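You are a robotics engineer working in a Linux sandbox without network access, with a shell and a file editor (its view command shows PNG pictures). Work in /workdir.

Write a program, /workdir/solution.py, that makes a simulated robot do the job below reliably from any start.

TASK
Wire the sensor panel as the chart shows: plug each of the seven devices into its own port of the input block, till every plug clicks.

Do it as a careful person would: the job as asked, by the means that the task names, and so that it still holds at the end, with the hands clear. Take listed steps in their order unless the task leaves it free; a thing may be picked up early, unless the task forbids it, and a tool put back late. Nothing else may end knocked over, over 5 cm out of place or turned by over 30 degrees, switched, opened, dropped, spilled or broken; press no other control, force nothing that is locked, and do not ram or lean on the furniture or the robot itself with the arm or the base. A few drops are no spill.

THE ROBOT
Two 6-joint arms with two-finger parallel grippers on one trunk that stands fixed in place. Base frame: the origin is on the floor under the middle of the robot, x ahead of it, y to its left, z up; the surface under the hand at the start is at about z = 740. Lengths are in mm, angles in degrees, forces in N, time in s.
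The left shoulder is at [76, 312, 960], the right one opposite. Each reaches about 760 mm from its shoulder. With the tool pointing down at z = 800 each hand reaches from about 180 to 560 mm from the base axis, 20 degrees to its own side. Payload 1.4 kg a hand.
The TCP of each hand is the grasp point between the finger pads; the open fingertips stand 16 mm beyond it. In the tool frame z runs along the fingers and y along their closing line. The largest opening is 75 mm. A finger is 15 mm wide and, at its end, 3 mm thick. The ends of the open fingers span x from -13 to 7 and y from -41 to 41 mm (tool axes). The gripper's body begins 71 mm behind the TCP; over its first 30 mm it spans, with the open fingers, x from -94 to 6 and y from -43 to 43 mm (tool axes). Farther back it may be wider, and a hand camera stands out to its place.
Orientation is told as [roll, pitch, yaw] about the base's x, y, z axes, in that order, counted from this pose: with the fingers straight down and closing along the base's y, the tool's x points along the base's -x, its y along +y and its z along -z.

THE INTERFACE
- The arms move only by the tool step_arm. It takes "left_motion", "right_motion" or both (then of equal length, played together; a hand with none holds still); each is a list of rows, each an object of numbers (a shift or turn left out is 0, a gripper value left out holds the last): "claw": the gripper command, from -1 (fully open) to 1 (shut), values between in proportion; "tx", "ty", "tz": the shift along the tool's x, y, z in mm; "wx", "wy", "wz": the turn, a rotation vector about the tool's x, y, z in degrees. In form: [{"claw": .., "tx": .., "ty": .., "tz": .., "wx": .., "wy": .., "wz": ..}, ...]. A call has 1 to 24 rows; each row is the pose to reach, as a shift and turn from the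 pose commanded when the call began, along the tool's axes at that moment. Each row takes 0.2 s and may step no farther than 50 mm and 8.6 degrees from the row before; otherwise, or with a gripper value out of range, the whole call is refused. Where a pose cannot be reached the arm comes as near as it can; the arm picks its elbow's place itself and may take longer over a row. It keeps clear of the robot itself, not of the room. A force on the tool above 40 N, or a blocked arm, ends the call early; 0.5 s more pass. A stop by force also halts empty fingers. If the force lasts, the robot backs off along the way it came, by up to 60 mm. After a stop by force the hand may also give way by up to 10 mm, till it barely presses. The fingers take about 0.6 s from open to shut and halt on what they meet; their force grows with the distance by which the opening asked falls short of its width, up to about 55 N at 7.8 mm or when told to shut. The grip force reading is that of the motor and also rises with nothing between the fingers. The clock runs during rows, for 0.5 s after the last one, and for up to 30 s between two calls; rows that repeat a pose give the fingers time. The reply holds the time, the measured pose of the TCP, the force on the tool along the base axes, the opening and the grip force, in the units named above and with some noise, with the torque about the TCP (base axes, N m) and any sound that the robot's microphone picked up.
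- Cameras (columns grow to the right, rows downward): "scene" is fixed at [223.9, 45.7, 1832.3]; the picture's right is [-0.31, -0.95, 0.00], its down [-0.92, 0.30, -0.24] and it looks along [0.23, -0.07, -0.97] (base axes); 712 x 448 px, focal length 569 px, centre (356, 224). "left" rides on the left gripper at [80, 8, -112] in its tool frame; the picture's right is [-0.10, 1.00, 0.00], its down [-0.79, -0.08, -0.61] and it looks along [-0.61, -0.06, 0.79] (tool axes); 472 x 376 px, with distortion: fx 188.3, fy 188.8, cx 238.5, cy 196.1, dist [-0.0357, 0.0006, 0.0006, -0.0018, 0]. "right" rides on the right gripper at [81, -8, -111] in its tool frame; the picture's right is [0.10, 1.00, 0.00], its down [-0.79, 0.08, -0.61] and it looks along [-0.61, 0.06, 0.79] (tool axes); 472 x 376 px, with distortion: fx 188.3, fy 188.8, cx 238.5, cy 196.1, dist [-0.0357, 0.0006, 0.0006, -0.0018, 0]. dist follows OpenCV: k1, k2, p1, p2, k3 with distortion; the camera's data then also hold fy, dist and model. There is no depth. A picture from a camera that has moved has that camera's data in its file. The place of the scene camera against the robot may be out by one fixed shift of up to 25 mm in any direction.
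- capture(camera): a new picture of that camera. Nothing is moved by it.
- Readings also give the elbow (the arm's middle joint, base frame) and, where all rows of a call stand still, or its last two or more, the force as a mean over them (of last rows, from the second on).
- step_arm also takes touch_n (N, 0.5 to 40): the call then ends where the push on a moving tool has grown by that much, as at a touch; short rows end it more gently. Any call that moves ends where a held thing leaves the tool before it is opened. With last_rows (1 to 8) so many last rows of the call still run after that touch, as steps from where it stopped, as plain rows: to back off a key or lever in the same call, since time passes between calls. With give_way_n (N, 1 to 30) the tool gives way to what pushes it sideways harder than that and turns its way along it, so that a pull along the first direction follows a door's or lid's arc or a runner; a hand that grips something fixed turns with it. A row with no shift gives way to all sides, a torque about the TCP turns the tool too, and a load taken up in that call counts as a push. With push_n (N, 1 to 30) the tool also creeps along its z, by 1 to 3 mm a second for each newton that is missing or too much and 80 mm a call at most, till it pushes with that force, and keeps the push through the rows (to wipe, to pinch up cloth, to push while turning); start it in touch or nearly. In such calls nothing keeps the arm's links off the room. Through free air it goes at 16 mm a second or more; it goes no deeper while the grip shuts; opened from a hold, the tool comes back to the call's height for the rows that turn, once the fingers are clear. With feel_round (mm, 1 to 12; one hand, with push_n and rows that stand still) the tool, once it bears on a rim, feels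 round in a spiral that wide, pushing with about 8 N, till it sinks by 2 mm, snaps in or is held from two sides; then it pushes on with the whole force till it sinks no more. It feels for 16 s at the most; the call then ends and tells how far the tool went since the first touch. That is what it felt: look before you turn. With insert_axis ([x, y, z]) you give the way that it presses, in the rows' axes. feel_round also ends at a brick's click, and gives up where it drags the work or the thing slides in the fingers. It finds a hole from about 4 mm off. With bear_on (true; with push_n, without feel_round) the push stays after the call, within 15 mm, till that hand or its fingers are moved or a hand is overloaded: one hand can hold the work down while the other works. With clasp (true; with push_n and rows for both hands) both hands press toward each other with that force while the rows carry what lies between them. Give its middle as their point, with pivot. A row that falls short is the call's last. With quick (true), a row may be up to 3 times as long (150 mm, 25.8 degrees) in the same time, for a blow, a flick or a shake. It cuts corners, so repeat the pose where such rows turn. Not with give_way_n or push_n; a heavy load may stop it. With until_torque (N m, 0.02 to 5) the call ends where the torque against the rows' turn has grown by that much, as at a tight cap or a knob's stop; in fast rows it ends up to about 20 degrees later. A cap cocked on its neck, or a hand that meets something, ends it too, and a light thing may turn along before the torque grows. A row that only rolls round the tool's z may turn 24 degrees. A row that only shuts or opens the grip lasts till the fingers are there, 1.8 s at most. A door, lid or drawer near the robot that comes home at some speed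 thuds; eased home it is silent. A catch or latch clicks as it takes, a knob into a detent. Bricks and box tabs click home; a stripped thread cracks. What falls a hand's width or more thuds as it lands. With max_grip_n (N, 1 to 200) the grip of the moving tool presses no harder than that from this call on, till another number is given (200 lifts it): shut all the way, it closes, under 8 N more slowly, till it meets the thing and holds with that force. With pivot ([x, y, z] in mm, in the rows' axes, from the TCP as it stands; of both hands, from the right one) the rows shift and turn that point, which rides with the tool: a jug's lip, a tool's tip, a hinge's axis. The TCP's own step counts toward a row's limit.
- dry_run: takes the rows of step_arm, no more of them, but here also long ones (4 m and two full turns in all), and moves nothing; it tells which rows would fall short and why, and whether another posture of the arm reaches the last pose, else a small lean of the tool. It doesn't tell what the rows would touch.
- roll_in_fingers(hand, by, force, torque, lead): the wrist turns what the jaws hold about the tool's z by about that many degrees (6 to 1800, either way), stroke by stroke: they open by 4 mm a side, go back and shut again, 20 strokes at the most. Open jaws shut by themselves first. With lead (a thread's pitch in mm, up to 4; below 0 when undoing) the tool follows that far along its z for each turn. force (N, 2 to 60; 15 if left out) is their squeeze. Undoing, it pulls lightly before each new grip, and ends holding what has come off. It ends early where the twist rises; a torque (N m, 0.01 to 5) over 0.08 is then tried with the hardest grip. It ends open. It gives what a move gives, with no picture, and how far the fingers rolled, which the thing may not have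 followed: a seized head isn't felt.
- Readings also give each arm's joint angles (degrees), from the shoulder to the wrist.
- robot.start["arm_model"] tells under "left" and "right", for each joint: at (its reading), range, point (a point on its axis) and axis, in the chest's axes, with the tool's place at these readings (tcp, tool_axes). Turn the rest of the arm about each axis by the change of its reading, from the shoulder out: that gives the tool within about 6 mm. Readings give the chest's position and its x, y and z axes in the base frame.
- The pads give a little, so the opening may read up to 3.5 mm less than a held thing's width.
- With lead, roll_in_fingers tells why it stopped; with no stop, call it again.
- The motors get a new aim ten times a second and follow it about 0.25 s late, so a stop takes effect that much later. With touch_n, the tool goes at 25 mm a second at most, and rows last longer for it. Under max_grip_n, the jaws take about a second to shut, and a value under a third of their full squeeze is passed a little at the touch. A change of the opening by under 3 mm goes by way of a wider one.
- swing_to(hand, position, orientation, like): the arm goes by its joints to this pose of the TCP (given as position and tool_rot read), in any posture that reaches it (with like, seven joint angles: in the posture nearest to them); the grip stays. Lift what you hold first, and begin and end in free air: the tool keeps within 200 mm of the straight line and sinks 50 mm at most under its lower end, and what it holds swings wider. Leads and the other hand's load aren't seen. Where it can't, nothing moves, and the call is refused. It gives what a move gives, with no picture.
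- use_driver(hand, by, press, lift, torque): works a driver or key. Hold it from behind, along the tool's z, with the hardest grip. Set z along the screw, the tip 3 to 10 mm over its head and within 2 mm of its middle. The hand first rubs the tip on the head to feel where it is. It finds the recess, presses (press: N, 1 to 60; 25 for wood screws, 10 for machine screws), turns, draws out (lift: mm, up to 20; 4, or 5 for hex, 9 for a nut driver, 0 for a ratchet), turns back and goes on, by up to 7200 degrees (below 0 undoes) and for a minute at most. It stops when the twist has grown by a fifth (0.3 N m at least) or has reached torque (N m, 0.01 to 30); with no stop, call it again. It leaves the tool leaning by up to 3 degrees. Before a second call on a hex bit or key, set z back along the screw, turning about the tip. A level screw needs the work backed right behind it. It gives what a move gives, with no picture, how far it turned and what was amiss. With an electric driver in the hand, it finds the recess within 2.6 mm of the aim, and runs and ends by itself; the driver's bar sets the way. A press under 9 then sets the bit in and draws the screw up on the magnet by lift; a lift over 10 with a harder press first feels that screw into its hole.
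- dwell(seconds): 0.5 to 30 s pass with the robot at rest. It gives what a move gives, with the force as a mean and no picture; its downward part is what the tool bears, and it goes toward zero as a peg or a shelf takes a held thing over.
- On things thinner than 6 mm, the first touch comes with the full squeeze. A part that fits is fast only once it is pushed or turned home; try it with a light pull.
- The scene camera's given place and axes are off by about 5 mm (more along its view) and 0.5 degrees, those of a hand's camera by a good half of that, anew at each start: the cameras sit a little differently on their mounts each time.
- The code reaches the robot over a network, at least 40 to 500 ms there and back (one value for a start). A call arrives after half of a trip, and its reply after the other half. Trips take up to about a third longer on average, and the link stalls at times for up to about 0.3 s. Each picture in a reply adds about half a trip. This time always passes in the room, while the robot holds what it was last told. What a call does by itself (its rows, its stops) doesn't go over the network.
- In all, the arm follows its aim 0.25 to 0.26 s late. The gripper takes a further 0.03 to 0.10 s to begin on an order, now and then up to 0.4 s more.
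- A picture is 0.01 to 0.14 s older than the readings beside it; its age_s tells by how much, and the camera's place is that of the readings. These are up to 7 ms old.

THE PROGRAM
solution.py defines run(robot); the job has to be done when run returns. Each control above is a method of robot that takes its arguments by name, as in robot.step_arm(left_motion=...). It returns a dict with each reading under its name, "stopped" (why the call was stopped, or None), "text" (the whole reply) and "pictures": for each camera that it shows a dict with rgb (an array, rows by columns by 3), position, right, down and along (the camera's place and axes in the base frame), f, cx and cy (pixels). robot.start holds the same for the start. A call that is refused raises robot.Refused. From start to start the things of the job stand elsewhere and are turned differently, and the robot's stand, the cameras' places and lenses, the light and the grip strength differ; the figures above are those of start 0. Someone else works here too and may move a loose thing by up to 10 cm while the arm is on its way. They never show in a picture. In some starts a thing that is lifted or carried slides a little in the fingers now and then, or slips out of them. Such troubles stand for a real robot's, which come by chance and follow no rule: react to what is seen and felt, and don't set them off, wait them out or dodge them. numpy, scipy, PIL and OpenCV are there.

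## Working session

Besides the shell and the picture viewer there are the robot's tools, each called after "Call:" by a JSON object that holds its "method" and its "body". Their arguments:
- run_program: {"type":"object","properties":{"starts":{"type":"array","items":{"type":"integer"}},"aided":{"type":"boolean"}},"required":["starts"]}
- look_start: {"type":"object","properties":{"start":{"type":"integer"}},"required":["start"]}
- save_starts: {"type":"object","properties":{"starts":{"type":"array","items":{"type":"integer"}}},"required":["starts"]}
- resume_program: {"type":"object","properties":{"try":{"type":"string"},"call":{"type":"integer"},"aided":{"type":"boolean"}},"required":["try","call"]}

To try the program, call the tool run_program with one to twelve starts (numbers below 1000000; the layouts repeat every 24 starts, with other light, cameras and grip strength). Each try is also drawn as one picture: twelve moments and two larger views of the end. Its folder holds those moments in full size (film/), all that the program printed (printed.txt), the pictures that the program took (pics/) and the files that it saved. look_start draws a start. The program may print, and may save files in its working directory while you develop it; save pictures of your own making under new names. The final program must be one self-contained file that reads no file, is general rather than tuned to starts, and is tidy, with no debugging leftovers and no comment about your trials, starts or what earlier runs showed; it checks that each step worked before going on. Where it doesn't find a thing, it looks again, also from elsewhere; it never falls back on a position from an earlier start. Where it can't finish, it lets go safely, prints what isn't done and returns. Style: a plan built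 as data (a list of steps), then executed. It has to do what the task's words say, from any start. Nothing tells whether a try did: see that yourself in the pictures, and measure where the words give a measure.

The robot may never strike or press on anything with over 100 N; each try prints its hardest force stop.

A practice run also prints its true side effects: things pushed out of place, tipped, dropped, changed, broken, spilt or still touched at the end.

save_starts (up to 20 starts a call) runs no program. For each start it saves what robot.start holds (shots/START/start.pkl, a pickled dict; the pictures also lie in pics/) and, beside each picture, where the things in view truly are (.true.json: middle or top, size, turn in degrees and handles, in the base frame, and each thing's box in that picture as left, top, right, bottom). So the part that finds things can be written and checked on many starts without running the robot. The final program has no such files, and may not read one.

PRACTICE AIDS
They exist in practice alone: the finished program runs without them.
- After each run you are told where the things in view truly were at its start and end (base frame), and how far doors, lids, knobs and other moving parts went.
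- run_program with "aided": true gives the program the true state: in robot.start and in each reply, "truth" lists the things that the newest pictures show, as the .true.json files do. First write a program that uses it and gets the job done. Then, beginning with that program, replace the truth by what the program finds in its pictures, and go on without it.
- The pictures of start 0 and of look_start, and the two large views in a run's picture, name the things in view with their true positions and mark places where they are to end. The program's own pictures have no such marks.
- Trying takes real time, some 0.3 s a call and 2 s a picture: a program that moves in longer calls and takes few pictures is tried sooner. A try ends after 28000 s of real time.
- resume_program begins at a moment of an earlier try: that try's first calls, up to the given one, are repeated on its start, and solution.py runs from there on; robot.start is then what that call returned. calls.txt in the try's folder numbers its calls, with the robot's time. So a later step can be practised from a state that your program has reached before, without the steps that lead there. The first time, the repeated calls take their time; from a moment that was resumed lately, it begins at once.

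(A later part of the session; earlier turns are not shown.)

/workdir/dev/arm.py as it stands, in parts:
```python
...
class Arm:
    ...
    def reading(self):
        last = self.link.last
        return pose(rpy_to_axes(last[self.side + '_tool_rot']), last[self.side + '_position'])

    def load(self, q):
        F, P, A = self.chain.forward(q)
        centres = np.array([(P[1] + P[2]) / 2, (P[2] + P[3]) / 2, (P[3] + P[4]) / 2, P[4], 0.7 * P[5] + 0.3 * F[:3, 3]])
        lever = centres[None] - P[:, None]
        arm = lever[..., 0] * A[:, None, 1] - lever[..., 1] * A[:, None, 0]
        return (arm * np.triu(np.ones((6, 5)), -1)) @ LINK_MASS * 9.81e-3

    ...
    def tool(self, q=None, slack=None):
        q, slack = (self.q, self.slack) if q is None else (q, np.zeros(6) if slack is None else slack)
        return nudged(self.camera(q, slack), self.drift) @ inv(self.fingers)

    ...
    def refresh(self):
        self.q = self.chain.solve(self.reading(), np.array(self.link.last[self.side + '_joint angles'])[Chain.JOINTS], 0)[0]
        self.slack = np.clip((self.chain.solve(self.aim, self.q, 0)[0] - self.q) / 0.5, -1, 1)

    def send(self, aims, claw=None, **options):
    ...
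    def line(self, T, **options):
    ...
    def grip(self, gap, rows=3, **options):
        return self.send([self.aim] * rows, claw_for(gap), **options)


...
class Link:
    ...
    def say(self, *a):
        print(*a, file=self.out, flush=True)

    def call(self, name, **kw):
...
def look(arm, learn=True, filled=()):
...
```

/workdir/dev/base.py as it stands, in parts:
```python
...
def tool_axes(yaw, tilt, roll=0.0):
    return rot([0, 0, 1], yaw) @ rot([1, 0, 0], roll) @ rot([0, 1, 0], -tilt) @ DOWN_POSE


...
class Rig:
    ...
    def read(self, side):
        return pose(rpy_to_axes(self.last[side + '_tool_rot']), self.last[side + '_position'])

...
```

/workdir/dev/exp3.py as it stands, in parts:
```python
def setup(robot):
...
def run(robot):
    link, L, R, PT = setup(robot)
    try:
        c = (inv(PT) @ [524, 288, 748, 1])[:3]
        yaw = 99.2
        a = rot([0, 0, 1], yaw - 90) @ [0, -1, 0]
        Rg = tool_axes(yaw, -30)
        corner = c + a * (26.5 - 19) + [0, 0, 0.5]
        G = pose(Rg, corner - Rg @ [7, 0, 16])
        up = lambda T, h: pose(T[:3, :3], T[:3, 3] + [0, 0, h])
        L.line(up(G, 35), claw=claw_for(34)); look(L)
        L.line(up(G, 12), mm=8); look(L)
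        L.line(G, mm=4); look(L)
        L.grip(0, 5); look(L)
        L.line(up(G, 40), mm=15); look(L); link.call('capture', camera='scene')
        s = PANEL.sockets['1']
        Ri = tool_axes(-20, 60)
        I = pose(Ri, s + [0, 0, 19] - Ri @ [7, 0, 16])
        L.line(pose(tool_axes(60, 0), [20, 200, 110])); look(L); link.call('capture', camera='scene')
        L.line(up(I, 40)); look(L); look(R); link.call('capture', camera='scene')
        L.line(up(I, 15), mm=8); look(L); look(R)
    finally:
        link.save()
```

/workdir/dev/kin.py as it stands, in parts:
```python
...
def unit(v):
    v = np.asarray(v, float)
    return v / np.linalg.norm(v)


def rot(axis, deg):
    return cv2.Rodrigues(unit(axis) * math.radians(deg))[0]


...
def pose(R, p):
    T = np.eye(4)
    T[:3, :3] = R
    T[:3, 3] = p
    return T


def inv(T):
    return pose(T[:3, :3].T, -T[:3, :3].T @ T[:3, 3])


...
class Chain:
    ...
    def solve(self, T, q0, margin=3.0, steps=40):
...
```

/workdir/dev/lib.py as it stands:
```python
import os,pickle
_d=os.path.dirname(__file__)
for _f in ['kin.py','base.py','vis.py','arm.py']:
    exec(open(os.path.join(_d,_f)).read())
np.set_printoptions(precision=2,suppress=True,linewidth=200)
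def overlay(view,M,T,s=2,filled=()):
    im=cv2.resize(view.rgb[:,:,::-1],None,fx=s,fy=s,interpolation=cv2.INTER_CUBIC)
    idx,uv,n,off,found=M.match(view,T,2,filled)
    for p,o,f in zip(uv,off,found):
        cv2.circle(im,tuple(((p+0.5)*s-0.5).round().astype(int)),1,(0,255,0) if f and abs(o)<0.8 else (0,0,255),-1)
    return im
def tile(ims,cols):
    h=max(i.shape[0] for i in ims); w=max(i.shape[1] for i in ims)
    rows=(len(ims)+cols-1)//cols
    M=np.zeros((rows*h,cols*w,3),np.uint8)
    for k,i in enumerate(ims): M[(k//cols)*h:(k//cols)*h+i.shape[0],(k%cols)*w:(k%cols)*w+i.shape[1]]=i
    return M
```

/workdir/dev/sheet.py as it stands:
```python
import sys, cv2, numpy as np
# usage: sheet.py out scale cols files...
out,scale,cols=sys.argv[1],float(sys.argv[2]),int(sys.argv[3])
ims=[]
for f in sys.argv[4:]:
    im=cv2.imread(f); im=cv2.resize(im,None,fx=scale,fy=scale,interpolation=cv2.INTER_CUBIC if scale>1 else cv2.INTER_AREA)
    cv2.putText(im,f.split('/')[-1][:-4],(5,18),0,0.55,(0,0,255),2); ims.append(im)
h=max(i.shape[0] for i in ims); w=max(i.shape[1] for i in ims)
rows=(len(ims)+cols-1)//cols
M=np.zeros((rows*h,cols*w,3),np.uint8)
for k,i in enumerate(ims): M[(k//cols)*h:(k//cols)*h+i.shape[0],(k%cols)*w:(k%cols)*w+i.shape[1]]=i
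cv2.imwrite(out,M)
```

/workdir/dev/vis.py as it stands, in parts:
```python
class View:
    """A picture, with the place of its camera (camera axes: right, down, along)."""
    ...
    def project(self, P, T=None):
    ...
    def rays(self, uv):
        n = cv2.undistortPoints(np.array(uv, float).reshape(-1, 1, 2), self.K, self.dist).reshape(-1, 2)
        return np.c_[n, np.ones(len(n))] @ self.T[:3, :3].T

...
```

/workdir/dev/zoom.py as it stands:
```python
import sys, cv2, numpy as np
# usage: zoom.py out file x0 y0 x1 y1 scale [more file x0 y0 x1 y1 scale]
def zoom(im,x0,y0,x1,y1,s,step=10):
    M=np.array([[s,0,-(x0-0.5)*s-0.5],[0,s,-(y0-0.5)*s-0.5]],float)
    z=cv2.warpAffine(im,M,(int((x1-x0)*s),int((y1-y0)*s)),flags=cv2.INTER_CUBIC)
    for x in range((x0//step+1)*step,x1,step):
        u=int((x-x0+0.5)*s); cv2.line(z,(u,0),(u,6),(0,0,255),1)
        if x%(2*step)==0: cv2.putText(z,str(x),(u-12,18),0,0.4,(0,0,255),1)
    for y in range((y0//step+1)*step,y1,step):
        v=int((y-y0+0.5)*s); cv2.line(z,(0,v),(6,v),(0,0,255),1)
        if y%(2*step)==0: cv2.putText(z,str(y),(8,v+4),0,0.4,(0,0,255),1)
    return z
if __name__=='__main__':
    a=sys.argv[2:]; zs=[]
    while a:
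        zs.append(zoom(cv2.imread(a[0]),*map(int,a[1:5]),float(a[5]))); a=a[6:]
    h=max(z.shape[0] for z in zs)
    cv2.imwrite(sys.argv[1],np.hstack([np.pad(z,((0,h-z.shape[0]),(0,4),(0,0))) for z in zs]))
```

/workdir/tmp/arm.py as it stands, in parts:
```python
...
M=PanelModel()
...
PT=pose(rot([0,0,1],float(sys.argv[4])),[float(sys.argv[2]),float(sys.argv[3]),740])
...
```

View /workdir/tmp/a.png

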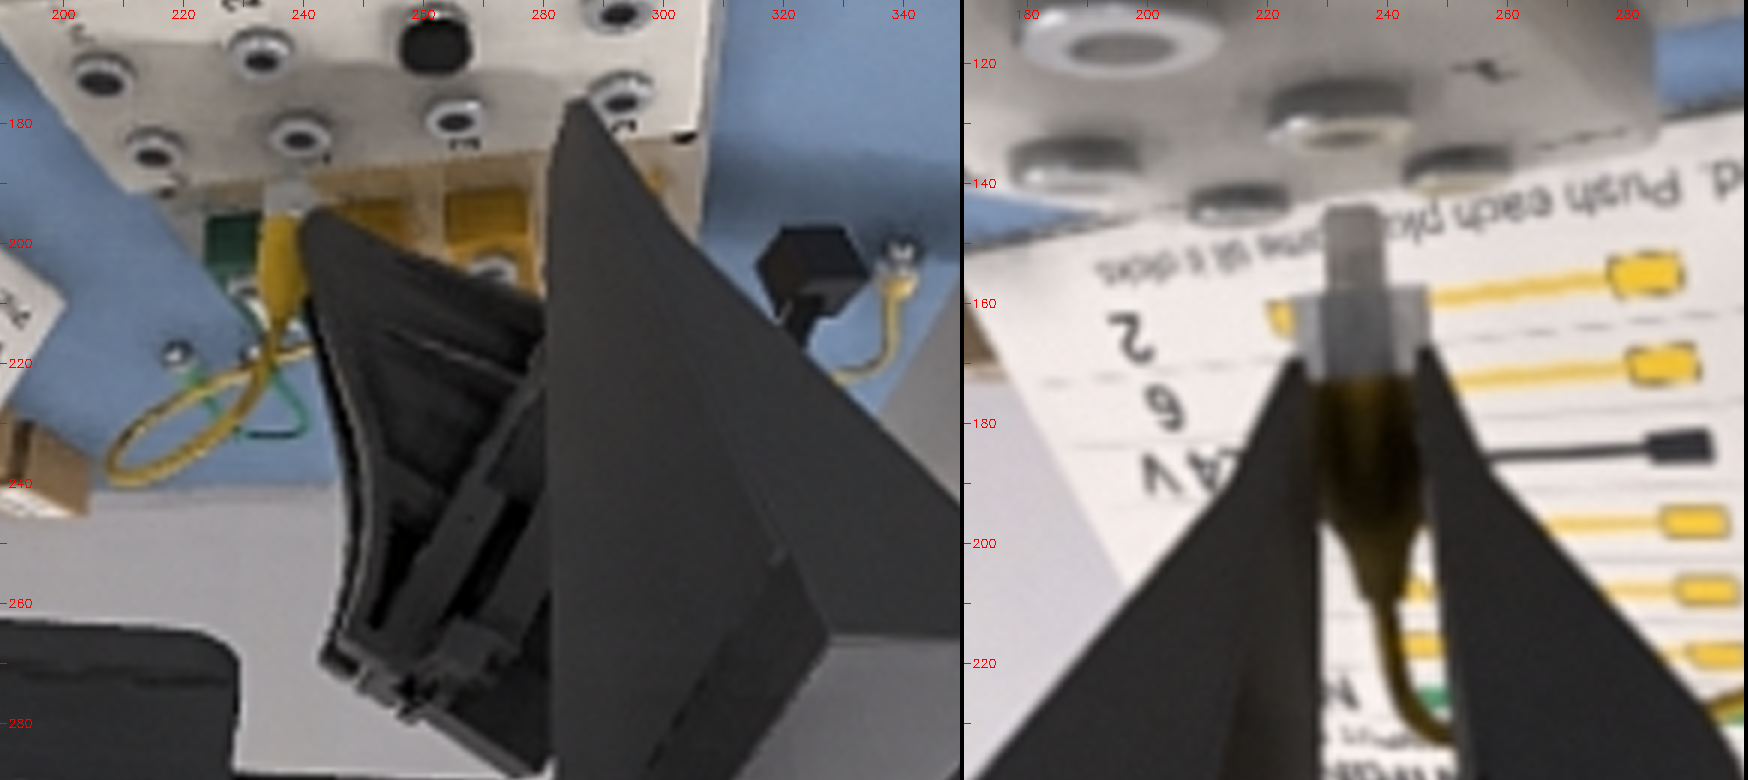

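View /workdir/tmp/b.png

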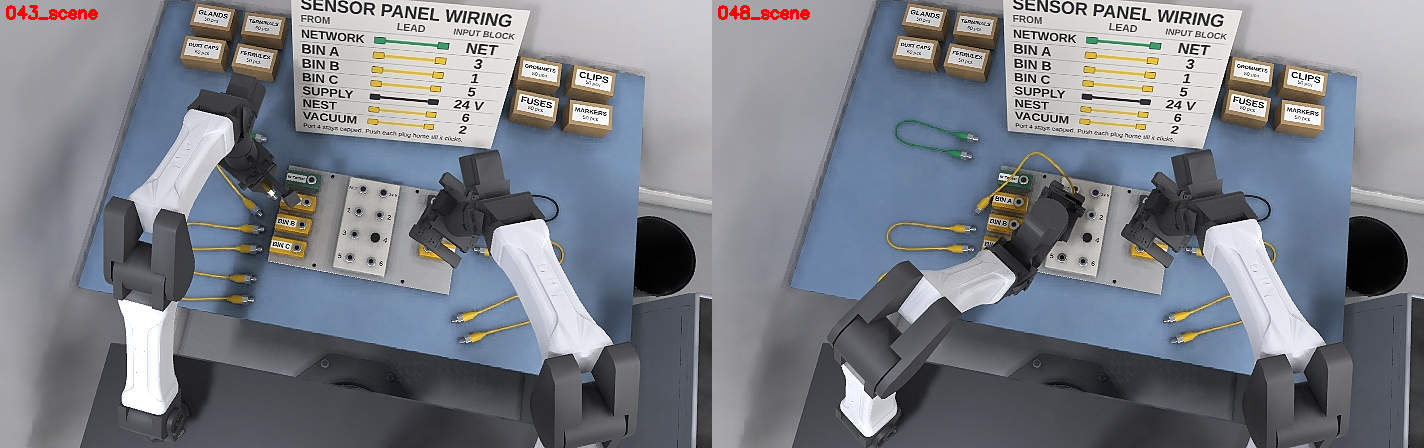

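```bash
cd /workdir; cat >> dev/base.py <<'E'


class Replay:
    """Feeds the logged replies for the first n calls, then goes live."""
    def __init__(self, robot, path, n):
        self.live = robot
        self.start, self.logged = pickle.load(open(path, 'rb'))
        self.n, self.i = n, 0
        self.Refused = getattr(robot, 'Refused', Exception)

    def __getattr__(self, name):
        def f(**kw):
            self.i += 1
            if self.i <= self.n:
                assert self.logged[self.i - 1][0] == name, (self.i, name)
                return self.logged[self.i - 1][2]
            return getattr(self.live, name)(**kw)
        return f
E
cat > tmp/t.py <<'E'
import sys; sys.path.insert(0,'dev')
from lib import *
s,log=pickle.load(open('runs/006_start16/log.pkl','rb'))
def V(i):
    l=log[i-1]; v=View(list(l[2]['pictures'].values())[0]); v.T=l[3]; return v
def tri(*o):
    A=np.zeros((3,3));B=np.zeros(3)
    for v,uv in o:
        r=unit(v.rays(uv)[0]); M=np.eye(3)-np.outer(r,r); A+=M;B+=M@v.T[:3,3]
    p=np.linalg.solve(A,B); return p,[v.project(p)-uv for v,uv in o]
a,b=V(42),V(43)
print('nose',tri((a,(234.7,143.8)),(b,(238.3,186))))
print('hexback',tri((a,(235.8,172.2)),(b,(237.3,196))))
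print('tail',tri((a,(239,209)),(b,(234,215))))
print('fingertip',tri((a,(224.5,169)),(b,(242,194.5))))
print([t for t in log[-1][2].get('truth',[])])
E
python3 tmp/t.py
```

```text
nose (array([26.47, 21.06, 38.81]), [array([-0.71, -0.99]), array([-0.12,  0.5 ])])
hexback (array([27.11, 19.45, 60.8 ]), [array([-0.94, -1.46]), array([-0.09,  0.79])])
tail (array([31.49, 18.73, 94.23]), [array([0.53, 1.12]), array([-0.05, -0.63])])
fingertip (array([17.33, 15.26, 59.18]), [array([0.18, 0.26]), array([ 0.02, -0.14])])
[]
```

```bash
cd /workdir; python3 - <<'E'
s=open('dev/exp3.py').read()
s=s.replace("    link, L, R, PT = setup(robot)","    robot = Replay(robot, '/workdir/runs/006_start16/log.pkl', 43)\n    link, L, R, PT = setup(robot)")
s=s.replace("    finally:","""        X = L.tool()
        nose = (inv(X) @ [26.5, 21, 38.8, 1])[:3]
        axis = X[:3, :3].T @ unit([26.5 - 30.5, 21 - 19.5, 38.8 - 94])
        link.say('nose', nose, 'axis', axis)
        Ri = Rotation.align_vectors([[0, 0, -1]], [X[:3, :3] @ axis])[0].as_matrix() @ X[:3, :3]
        I = pose(Ri, s - Ri @ nose)
        L.line(up(I, 4), mm=4); look(L); look(R)
        L.line(up(I, 3), mm=4); look(L); look(R)
        r = L.send([L.aim] * 3, push_n=20, feel_round=4, insert_axis=[float(v) for v in axis])
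        link.say(r['text'])
        look(L); look(R)
        L.grip(30, 4); look(L); look(R)
        X = L.tool()
        L.line(pose(X[:3, :3], X[:3, 3] + [-35, 12, 15]), mm=8); look(L); look(R)
        L.line(pose(tool_axes(0, 20), [-110, 100, 130])); look(L); look(R)
        L.line(pose(tool_axes(90, -20), [0, 230, 130])); look(L); look(R); link.call('capture', camera='scene')
    finally:""")
open('dev/exp4.py','w').write(s)
E
cat dev/kin.py dev/base.py dev/vis.py dev/arm.py dev/exp4.py > solution.py
```

```text
(no output)
```

Call:
{"method": "resume_program", "body": {"try": "006_start16", "call": 43}}

```text
start 16: the program ran to its end; ended at 95 s after 22 calls; force stops 0; side effects: none; picture: runs/007_start16/film.png
truly, at the start (base frame, mm): green lead middle [617.0, 403.0, 743.0]; green plug middle [629.0, 307.0, 748.0], turned -3.0 degrees; green plug middle [587.0, 311.0, 748.0], turned -3.0 degrees; yellow lead middle [492.0, 379.0, 743.0]; yellow plug middle [524.0, 288.0, 748.0], turned 9.0 degrees; yellow plug middle [483.0, 283.0, 748.0], turned 9.0 degrees; yellow lead middle [397.0, 358.0, 743.0]; yellow plug middle [429.0, 267.0, 748.0], turned 9.0 degrees; yellow plug middle [388.0, 262.0, 748.0], turned 9.0 degrees; yellow lead middle [295.0, 350.0, 743.0]; yellow plug middle [327.0, 259.0, 748.0], turned 9.0 degrees; yellow plug middle [285.0, 254.0, 748.0], turned 9.0 degrees; black lead middle [582.0, -289.0, 743.0]; black plug middle [595.0, -193.0, 748.0], turned 7.0 degrees; black plug middle [553.0, -197.0, 748.0], turned 7.0 degrees; yellow lead middle [491.0, -307.0, 743.0]
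truly, at the end (base frame, mm): green lead middle [617.0, 403.0, 743.0]; green plug middle [629.0, 307.0, 748.0], turned -3.0 degrees; green plug middle [587.0, 311.0, 748.0], turned -3.0 degrees; yellow lead middle [532.0, 139.0, 823.0]; yellow plug middle [499.0, 56.0, 792.0], turned -167.0 degrees; yellow plug middle [466.0, 243.0, 756.0], turned 161.0 degrees; yellow lead middle [397.0, 358.0, 743.0]; yellow plug middle [429.0, 267.0, 748.0], turned 9.0 degrees; yellow plug middle [388.0, 262.0, 748.0], turned 9.0 degrees; yellow lead middle [295.0, 350.0, 743.0]; yellow plug middle [327.0, 259.0, 748.0], turned 9.0 degrees; yellow plug middle [285.0, 254.0, 748.0], turned 9.0 degrees; black lead middle [582.0, -289.0, 743.0]; black plug middle [595.0, -193.0, 748.0], turned 7.0 degrees; black plug middle [553.0, -197.0, 748.0], turned 7.0 degrees; yellow lead middle [491.0, -307.0, 743.0]
```

```bash
cd /workdir; R=runs/007_start16; tail -n +43 $R/trace.txt | grep -v '^left_\|^right_\|^chest' | cut -c1-420; cat $R/printed.txt; ls $R/pics/*.png | tr '\n' ' '; python3 dev/sheet.py tmp/a.png 1.0 4 $(ls $R/pics/*.png | tail -15 | grep -v scene | tail -12)
```

```text
#44 step_arm left t=68.3 [471.9, 58.2, 821.7] [-5.9, -65.6, -15.5] F [2.0, 0.8, 3.7] gap 13.8 54.8   
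#45 look left share 0.61 surprise [ 1.89  0.5  -0.12] [ 0.04  0.15 -0.22] tool [ 6.55 31.55 64.01] [ -0.34 -61.97 -19.7 ]
#46 look right share 0.68 surprise [ 0.27 -0.13  0.08] [-0.02  0.03  0.02] tool [ -21.95 -150.9   148.74] [  0.63 -24.64  69.94]
#47 step_arm left t=70.6 [471.4, 59.0, 823.5] [-6.1, -66.0, -14.7] F [4.4, -1.2, -4.6] gap 13.8 54.6   
#48 look left share 0.60 surprise [-0.13 -0.13 -0.29] [-0.13 -0.09 -0.02] tool [ 4.57 32.58 64.07] [  0.05 -62.43 -19.37]
#49 look right share 0.67 surprise [ 0.09 -0.1   0.11] [-0.02  0.    0.02] tool [ -21.78 -150.87  149.06] [  0.57 -24.68  69.96]
#50 step_arm left t=77.1 [475.9, 55.5, 810.1] [-7.7, -71.3, -10.9] F [-3.7, 1.8, 3.6] gap 13.9 54.7 {'push_n': 20, 'feel_round': 4, 'insert_axis': [0.8927233622591071, 0.001852152257404824, 0.45060134044275885]} stopped in row 3 (left hand): it sank and bears again, or is held from two sides; the commanded pose is now the measured one ['the left tool went since the first touch: [1.4, -1.2, -6.9]', 'heard: snap', 'sto
t: 77.1
left joints allow a turn about the tool's z of: [120.0, -110.0]
the left tool went since the first touch: [1.4, -1.2, -6.9]
heard: snap
stopped in row 3 (left hand): it sank and bears again, or is held from two sides; the commanded pose is now the measured one
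#51 look left share 0.62 surprise [-0.07  0.12 -0.47] [-0.76 -0.35  0.27] tool [10.12 28.87 52.71] [ -1.44 -68.53 -15.47]
#52 look right share 0.64 surprise [ 0.08 -0.56  0.62] [ 0.08 -0.09 -0.01] tool [ -21.58 -150.85  149.86] [  0.48 -24.82  69.98]
#53 step_arm left t=79.9 [475.8, 55.5, 810.1] [-7.7, -71.4, -10.9] F [-0.6, 0.2, 1.8] gap 30.1 0.2   
#54 look left share 0.60 surprise [-0.13  0.1  -0.57] [-0.75 -0.21  0.23] tool [10.23 28.78 52.57] [ -1.81 -68.51 -15.17]
#55 look right share 0.67 surprise [ 0.21 -0.52  0.54] [ 0.04 -0.08 -0.02] tool [ -21.41 -150.94  149.81] [  0.46 -24.79  69.97]
#56 step_arm left t=83.1 [439.2, 68.0, 819.0] [-8.0, -70.2, -10.7] F [4.7, -2.4, -6.1] gap 30.1 0.0   
#57 look left share 0.61 surprise [-0.78  0.1  -0.41] [ 0.35 -0.34  0.32] tool [-27.04  42.73  60.47] [  1.   -67.18 -17.72]
#58 look right share 0.71 surprise [ 0.03 -0.35  0.53] [-0.   -0.11 -0.02] tool [ -21.51 -150.88  149.83] [  0.4  -24.77  69.99]
#59 step_arm left t=87.9 [359.6, 120.9, 875.8] [-4.5, -20.4, 1.3] F [-6.7, 3.6, -1.8] gap 30.1 0.0   
#60 look left share 0.64 surprise [-0.99 -2.17  1.4 ] [ 0.01  0.29 -0.12] tool [-112.82   96.54  127.11] [ -0.17 -18.26  -0.77]
#61 look right share 0.77 surprise [ 0.32 -0.41  0.46] [ 0.02 -0.05 -0.  ] tool [ -21.31 -150.94  149.85] [  0.46 -24.78  69.98]
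#62 step_arm left t=93.7 [478.6, 267.5, 876.5] [-2.8, 21.3, 90.0] F [-10.8, -2.8, 0.2] gap 30.1 0.1   
#63 look left share 0.82 surprise [0.16 0.8  0.08] [-0.17 -0.19  0.02] tool [  2.45 229.98 126.02] [ 0.34 20.01 89.83]
#64 look right share 0.77 surprise [ 0.16 -0.34  0.46] [ 0.01 -0.08 -0.03] tool [ -21.35 -150.95  149.91] [  0.42 -24.78  69.98]
runs/007_start16/pics/053_right.png runs/007_start16/pics/056_left.png runs/007_start16/pics/057_right.png runs/007_start16/pics/059_left.png runs/007_start16/pics/060_right.png runs/007_start16/pics/063_left.png runs/007_start16/pics/064_right.png runs/007_start16/pics/066_left.png runs/007_start16/pics/067_right.png runs/007_start16/pics/070_left.png runs/007_start16/pics/071_right.png runs/007_start16/pics/073_left.png runs/007_start16/pics/074_right.png runs/007_start16/pics/077_left.png runs/007_start16/pics/078_right.png runs/007_start16/pics/080_scene.png 
```

View /workdir/tmp/a.png

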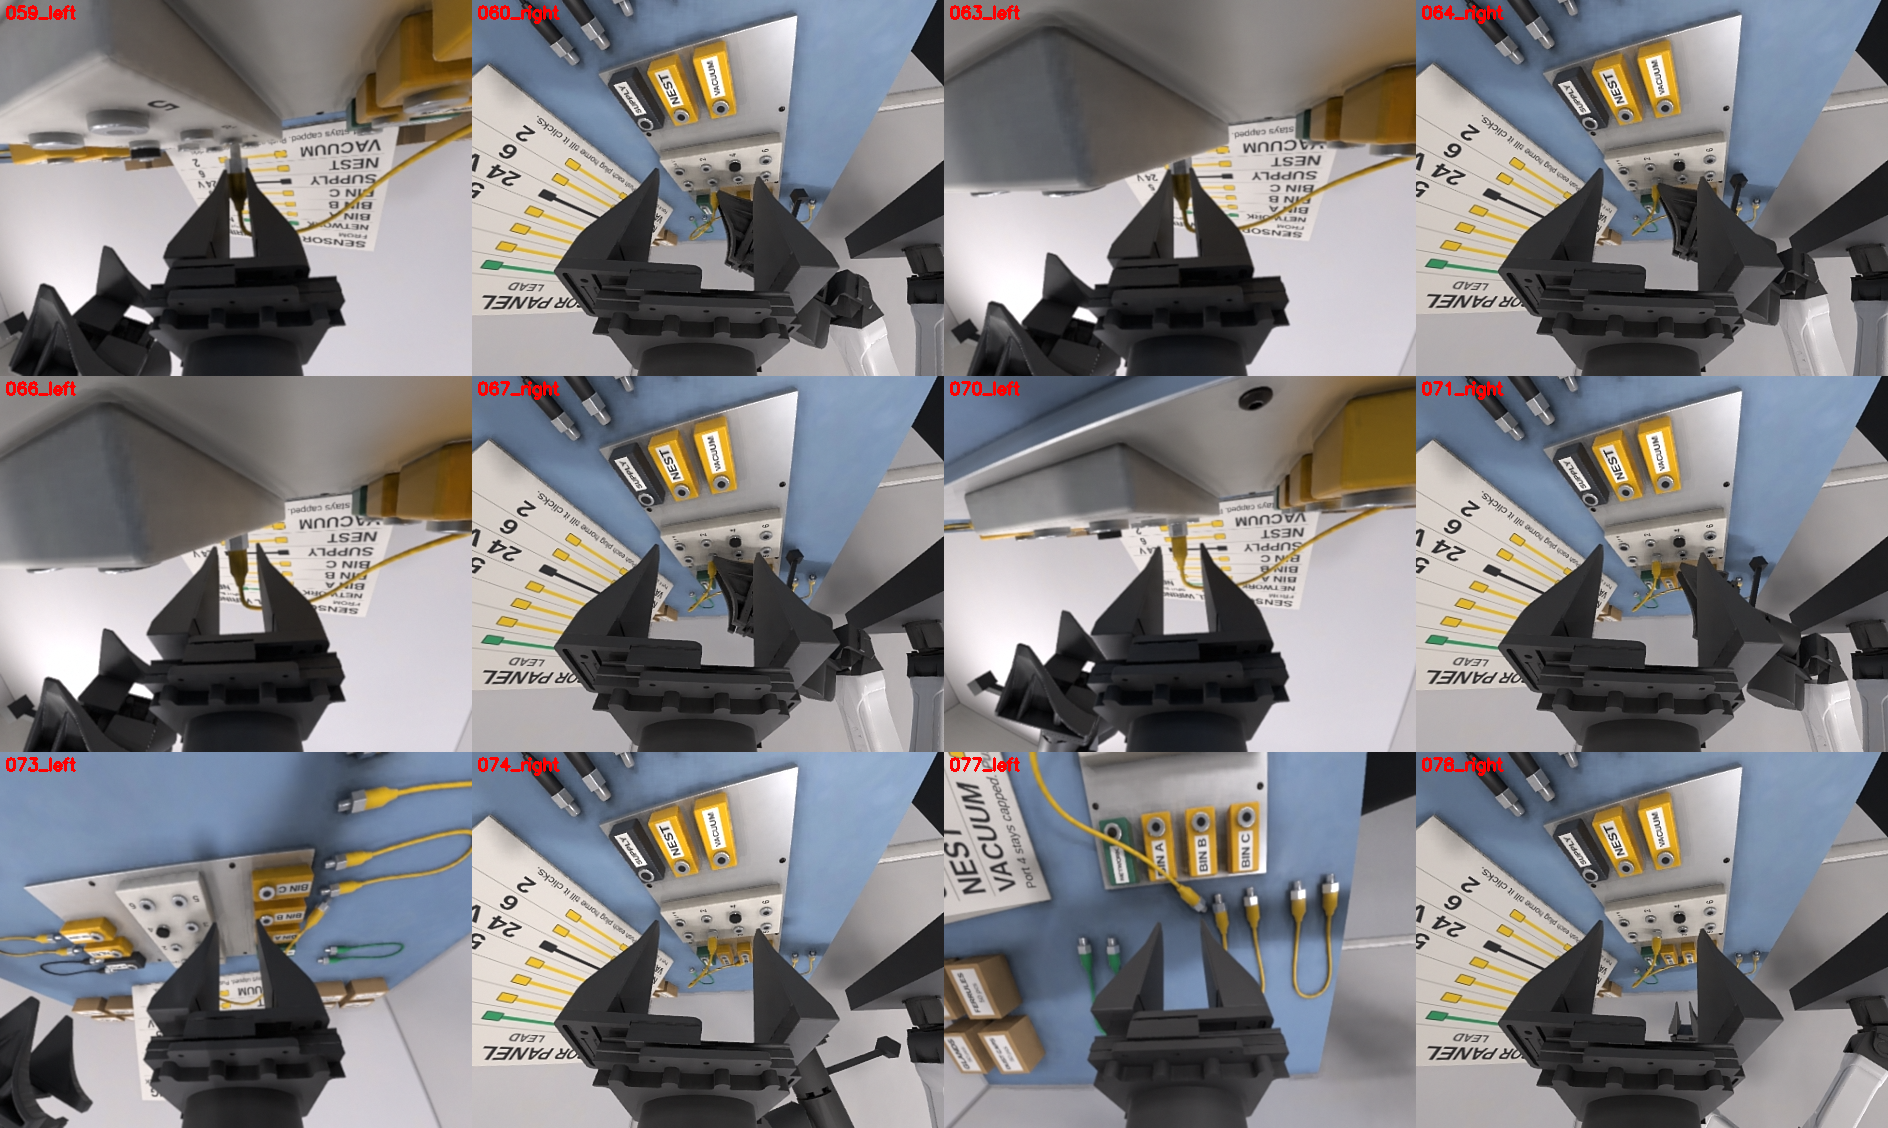

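```bash
cd /workdir; pip list 2>/dev/null | head -30; python3 - <<'E'
s=open('dev/exp4.py').read()
s=s.replace("'/workdir/runs/006_start16/log.pkl', 43","'/workdir/runs/007_start16/log.pkl', 52")
a=s.index("        L.grip(30, 4)"); b=s.index("    finally:")
s=s[:a]+"""        L.aim = L.reading(); L.refresh()
        def tip():
            X = L.tool(); return X[:3, :3] @ nose + X[:3, 3] - s, np.degrees(np.arcsin((X[:3, :3] @ axis)[:2]))
        def pull():
            for k in range(8):
                A = L.aim
                r = L.send([pose(rot(A[:3, 1], 1.0) @ A[:3, :3], A[:3, 3] + [0, 0, 6])] * 2)
                link.say('   tip', *tip())
                if tip()[0][2] > 3: return True
        link.say('   tip', *tip())
        if pull():
            look(L); look(R)
            for dx, dy, tilt, f in [(0, 0, 0, 8), (0, 0, -4, 12), (2.5, 0, -4, 15), (-2.5, 0, -4, 15), (0, 2.5, -4, 15), (4.5, 0, -4, 15), (-4.5, 0, -4, 15), (0, -4.5, -4, 15), (0, 0, -10, 15), (0, 0, -15, 15)]:
                Rk = rot(Ri[:, 1], -tilt) @ Ri
                I = pose(Rk, s + [dx, dy, 0] - Rk @ nose)
                L.line(up(I, 10), mm=8); look(L); L.line(up(I, 3), mm=4); look(L)
                link.say('TRIAL', dx, dy, tilt, f, 'tip', *tip())
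                r = L.send([L.aim] * 3, push_n=f, feel_round=5, insert_axis=[float(v) for v in -Rk[2]])
                link.say('   tip', *tip()); look(L); look(R)
                if not pull(): break
"""+s[b:]
open('dev/exp5.py','w').write(s)
E
cat dev/kin.py dev/base.py dev/vis.py dev/arm.py dev/exp5.py > solution.py
python3 dev/zoom.py tmp/a.png runs/006_start16/pics/034_left.png 100 130 400 210 6; python3 dev/zoom.py tmp/b.png runs/007_start16/pics/070_left.png 0 0 472 240 3; python3 -c "
import cv2,numpy as np
a=cv2.imread('tmp/a.png');b=cv2.imread('tmp/b.png');cv2.imwrite('tmp/a.png',np.vstack([a,np.pad(b,((0,0),(0,a.shape[1]-b.shape[1]),(0,0)))]))"
```

```text
(no output)
```

Call:
{"method": "resume_program", "body": {"try": "007_start16", "call": 52}}

```text
start 16: the program ran to its end; ended at 92 s after 8 calls; force stops 0; side effects: sp plug bin a a is still touched; sp lead bin a is still touched; picture: runs/008_start16/film.png
truly, at the start (base frame, mm): green lead middle [617.0, 403.0, 743.0]; green plug middle [629.0, 307.0, 748.0], turned -3.0 degrees; green plug middle [587.0, 311.0, 748.0], turned -3.0 degrees; yellow lead middle [492.0, 379.0, 743.0]; yellow plug middle [524.0, 288.0, 748.0], turned 9.0 degrees; yellow plug middle [483.0, 283.0, 748.0], turned 9.0 degrees; yellow lead middle [397.0, 358.0, 743.0]; yellow plug middle [429.0, 267.0, 748.0], turned 9.0 degrees; yellow plug middle [388.0, 262.0, 748.0], turned 9.0 degrees; yellow lead middle [295.0, 350.0, 743.0]; yellow plug middle [327.0, 259.0, 748.0], turned 9.0 degrees; yellow plug middle [285.0, 254.0, 748.0], turned 9.0 degrees; black lead middle [582.0, -289.0, 743.0]; black plug middle [595.0, -193.0, 748.0], turned 7.0 degrees; black plug middle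 [553.0, -197.0, 748.0], turned 7.0 degrees; yellow lead middle [491.0, -307.0, 743.0]
truly, at the end (base frame, mm): green lead middle [617.0, 403.0, 743.0]; green plug middle [629.0, 307.0, 748.0], turned -3.0 degrees; green plug middle [587.0, 311.0, 748.0], turned -3.0 degrees; yellow lead middle [524.0, 141.0, 828.0]; yellow plug middle [495.0, 57.0, 794.0], turned -168.0 degrees; yellow plug middle [466.0, 243.0, 756.0], turned 162.0 degrees; yellow lead middle [397.0, 358.0, 743.0]; yellow plug middle [429.0, 267.0, 748.0], turned 9.0 degrees; yellow plug middle [388.0, 262.0, 748.0], turned 9.0 degrees; yellow lead middle [295.0, 350.0, 743.0]; yellow plug middle [327.0, 259.0, 748.0], turned 9.0 degrees; yellow plug middle [285.0, 254.0, 748.0], turned 9.0 degrees; black lead middle [582.0, -289.0, 743.0]; black plug middle [595.0, -193.0, 748.0], turned 7.0 degrees; black plug middle [553.0, -197.0, 748.0], turned 7.0 degrees; yellow lead middle [491.0, -307.0, 743.0]
```

View /workdir/tmp/a.png

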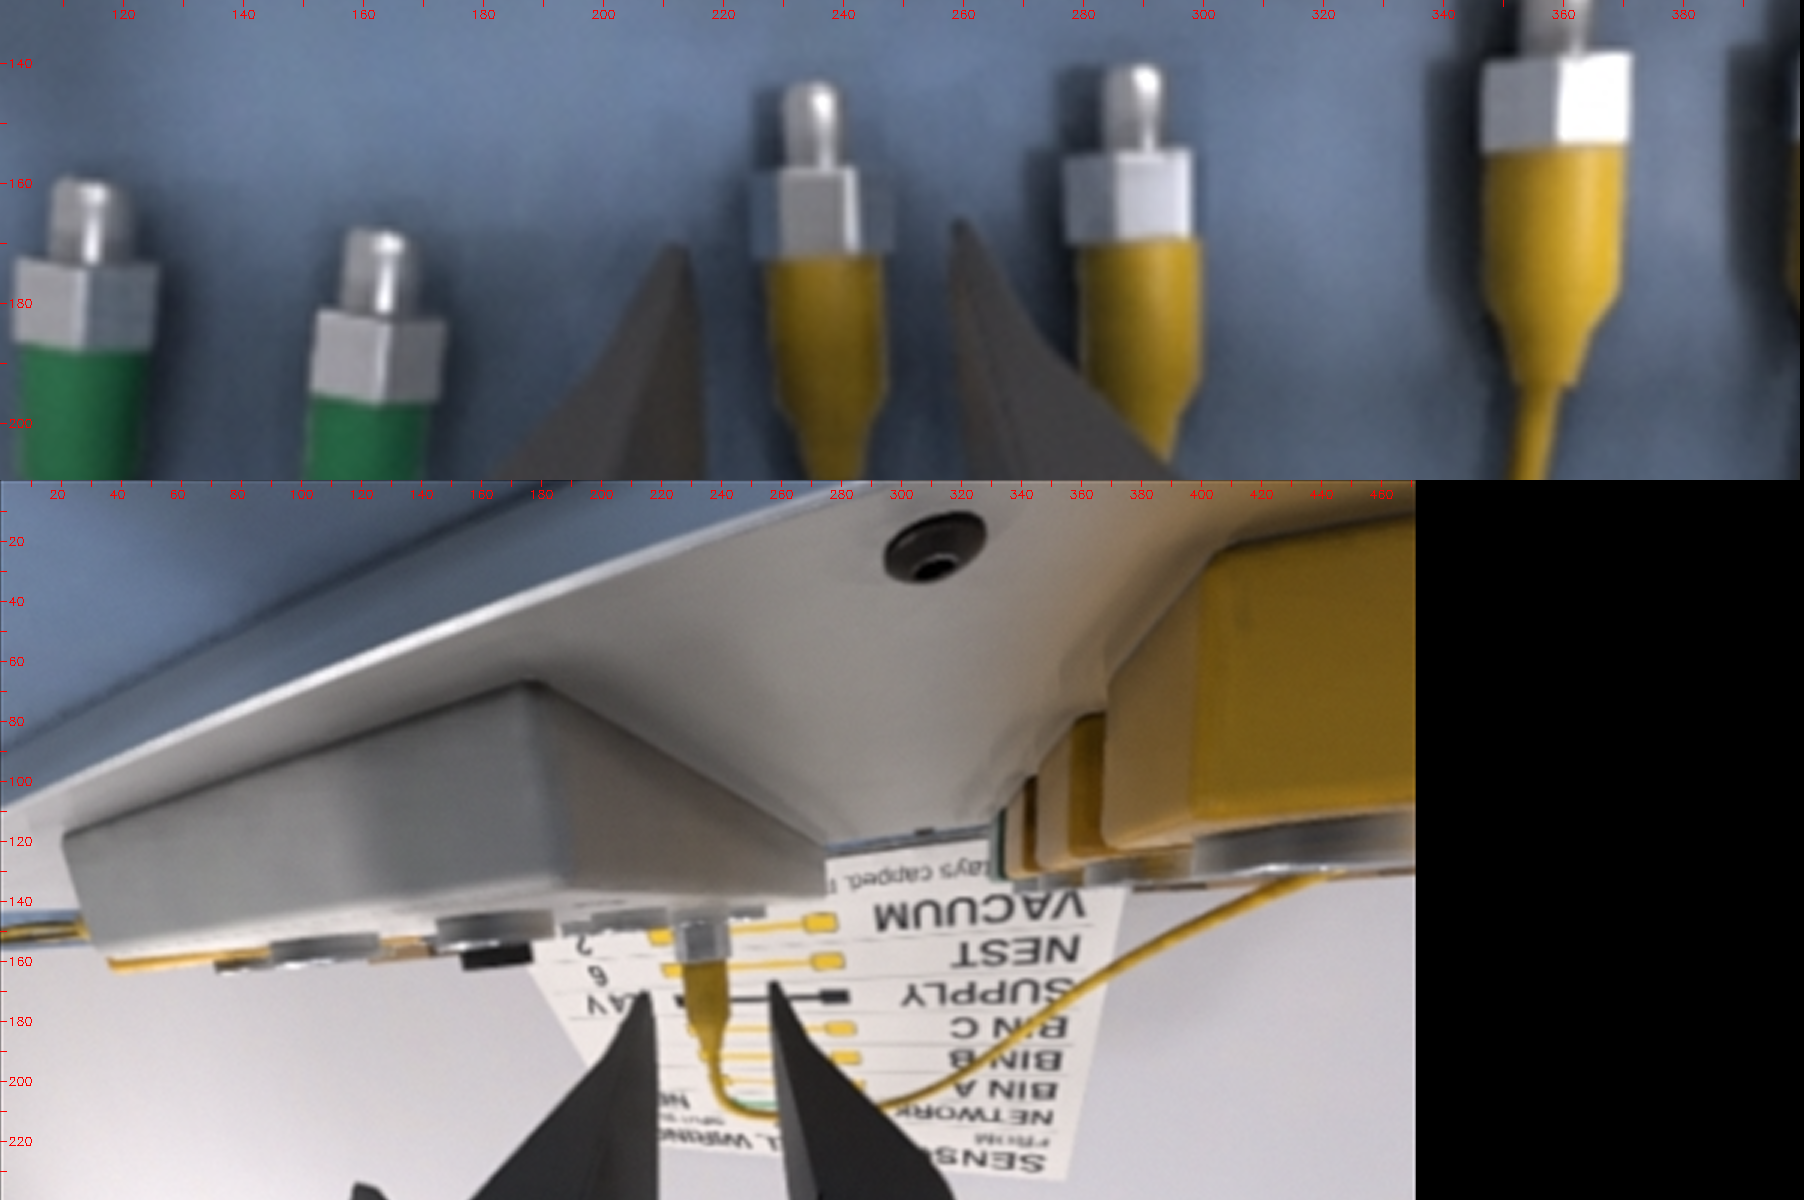

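```bash
cd /workdir; ls; ls dev runs; wc -l dev/*.py; cat runs/008_start16/trace.txt | tail -30
```

```text
dev
pics
runs
shots
solution.py
start0
tmp
dev:
arm.py
base.py
cam0.py
exp1.py
exp2.py
exp3.py
exp4.py
exp5.py
kin.py
lib.py
sheet.py
vis.py
zoom.py

runs:
003_start23
004_start16
005_start15
005_start16
006_start16
007_start16
008_start16
  183 dev/arm.py
   88 dev/base.py
   20 dev/cam0.py
   18 dev/exp1.py
   23 dev/exp2.py
   36 dev/exp3.py
   53 dev/exp4.py
   68 dev/exp5.py
   75 dev/kin.py
   17 dev/lib.py
   12 dev/sheet.py
  198 dev/vis.py
   18 dev/zoom.py
  809 total
right_torque: [-0.02, 0.01, 0.0]
right_finger_gap: 75.0
right_grasp_force: 0.1
right_joint angles: [22.5, 27.3, 0.0, 89.7, 43.6, 72.9, -42.4]
right_elbow: [190.3, -244.3, 1195.6]
left joints allow a turn about the tool's z of: [120.0, -110.0]
the left tool went since the first touch: [1.4, -1.2, -6.9]
chest position: [-0.1, 0.1, 959.9]
chest axes: [[1.0, 0.0, 0.0003], [0.0, 1.0, -0.0001], [-0.0003, 0.0001, 1.0]]
heard: snap
stopped in row 3 (left hand): it sank and bears again, or is held from two sides; the commanded pose is now the measured one
#51 look left share 0.62 surprise [-0.07  0.12 -0.47] [-0.76 -0.35  0.27] tool [10.12 28.87 52.71] [ -1.44 -68.53 -15.47]
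#52 look right share 0.64 surprise [ 0.08 -0.56  0.62] [ 0.08 -0.09 -0.01] tool [ -21.58 -150.85  149.86] [  0.48 -24.82  69.98]
   tip [  5.92   0.01 -10.63] [ 4.96 -1.85]
#53 step_arm left t=83.1 [476.6, 55.4, 811.5] [-7.4, -70.7, -11.4] F [0.2, 0.4, -6.1] gap 13.9 54.8   
   tip [  6.07   0.04 -10.08] [ 4.35 -1.64]
#54 step_arm left t=84.3 [476.6, 55.4, 812.3] [-5.8, -69.0, -13.0] F [2.4, -2.1, -9.4] gap 13.9 54.7   
   tip [ 4.88  0.73 -9.71] [ 2.81 -0.71]
#55 step_arm left t=85.5 [475.9, 55.1, 813.2] [-5.3, -67.2, -13.8] F [5.1, -3.5, -11.2] gap 13.8 55.3   
   tip [ 2.85  0.63 -9.29] [ 1.08 -0.17]
#56 step_arm left t=86.6 [475.2, 55.4, 814.2] [-4.8, -65.5, -14.4] F [7.7, -3.4, -13.7] gap 13.8 55.3   
   tip [ 0.99  1.46 -8.65] [-0.52  0.44]
#57 step_arm left t=87.9 [474.2, 55.5, 815.0] [-4.9, -63.7, -14.8] F [9.7, -5.3, -16.6] gap 13.8 55.2   
   tip [-1.26  2.11 -8.4 ] [-2.32  0.85]
#58 step_arm left t=89.0 [473.5, 55.1, 816.1] [-4.6, -62.4, -15.2] F [11.9, -5.9, -19.7] gap 13.8 54.8   
   tip [-2.83  1.89 -7.39] [-3.5   1.31]
#59 step_arm left t=90.2 [473.4, 55.2, 817.1] [-4.1, -61.0, -15.8] F [14.3, -7.2, -20.9] gap 13.8 54.8   
   tip [-3.89  2.47 -6.6 ] [-4.77  1.94]
#60 step_arm left t=91.4 [473.1, 55.5, 818.8] [-4.4, -59.6, -15.7] F [16.3, -8.0, -23.8] gap 13.8 54.9   
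   tip [-5.12  3.12 -5.15] [-6.17  2.16]
```

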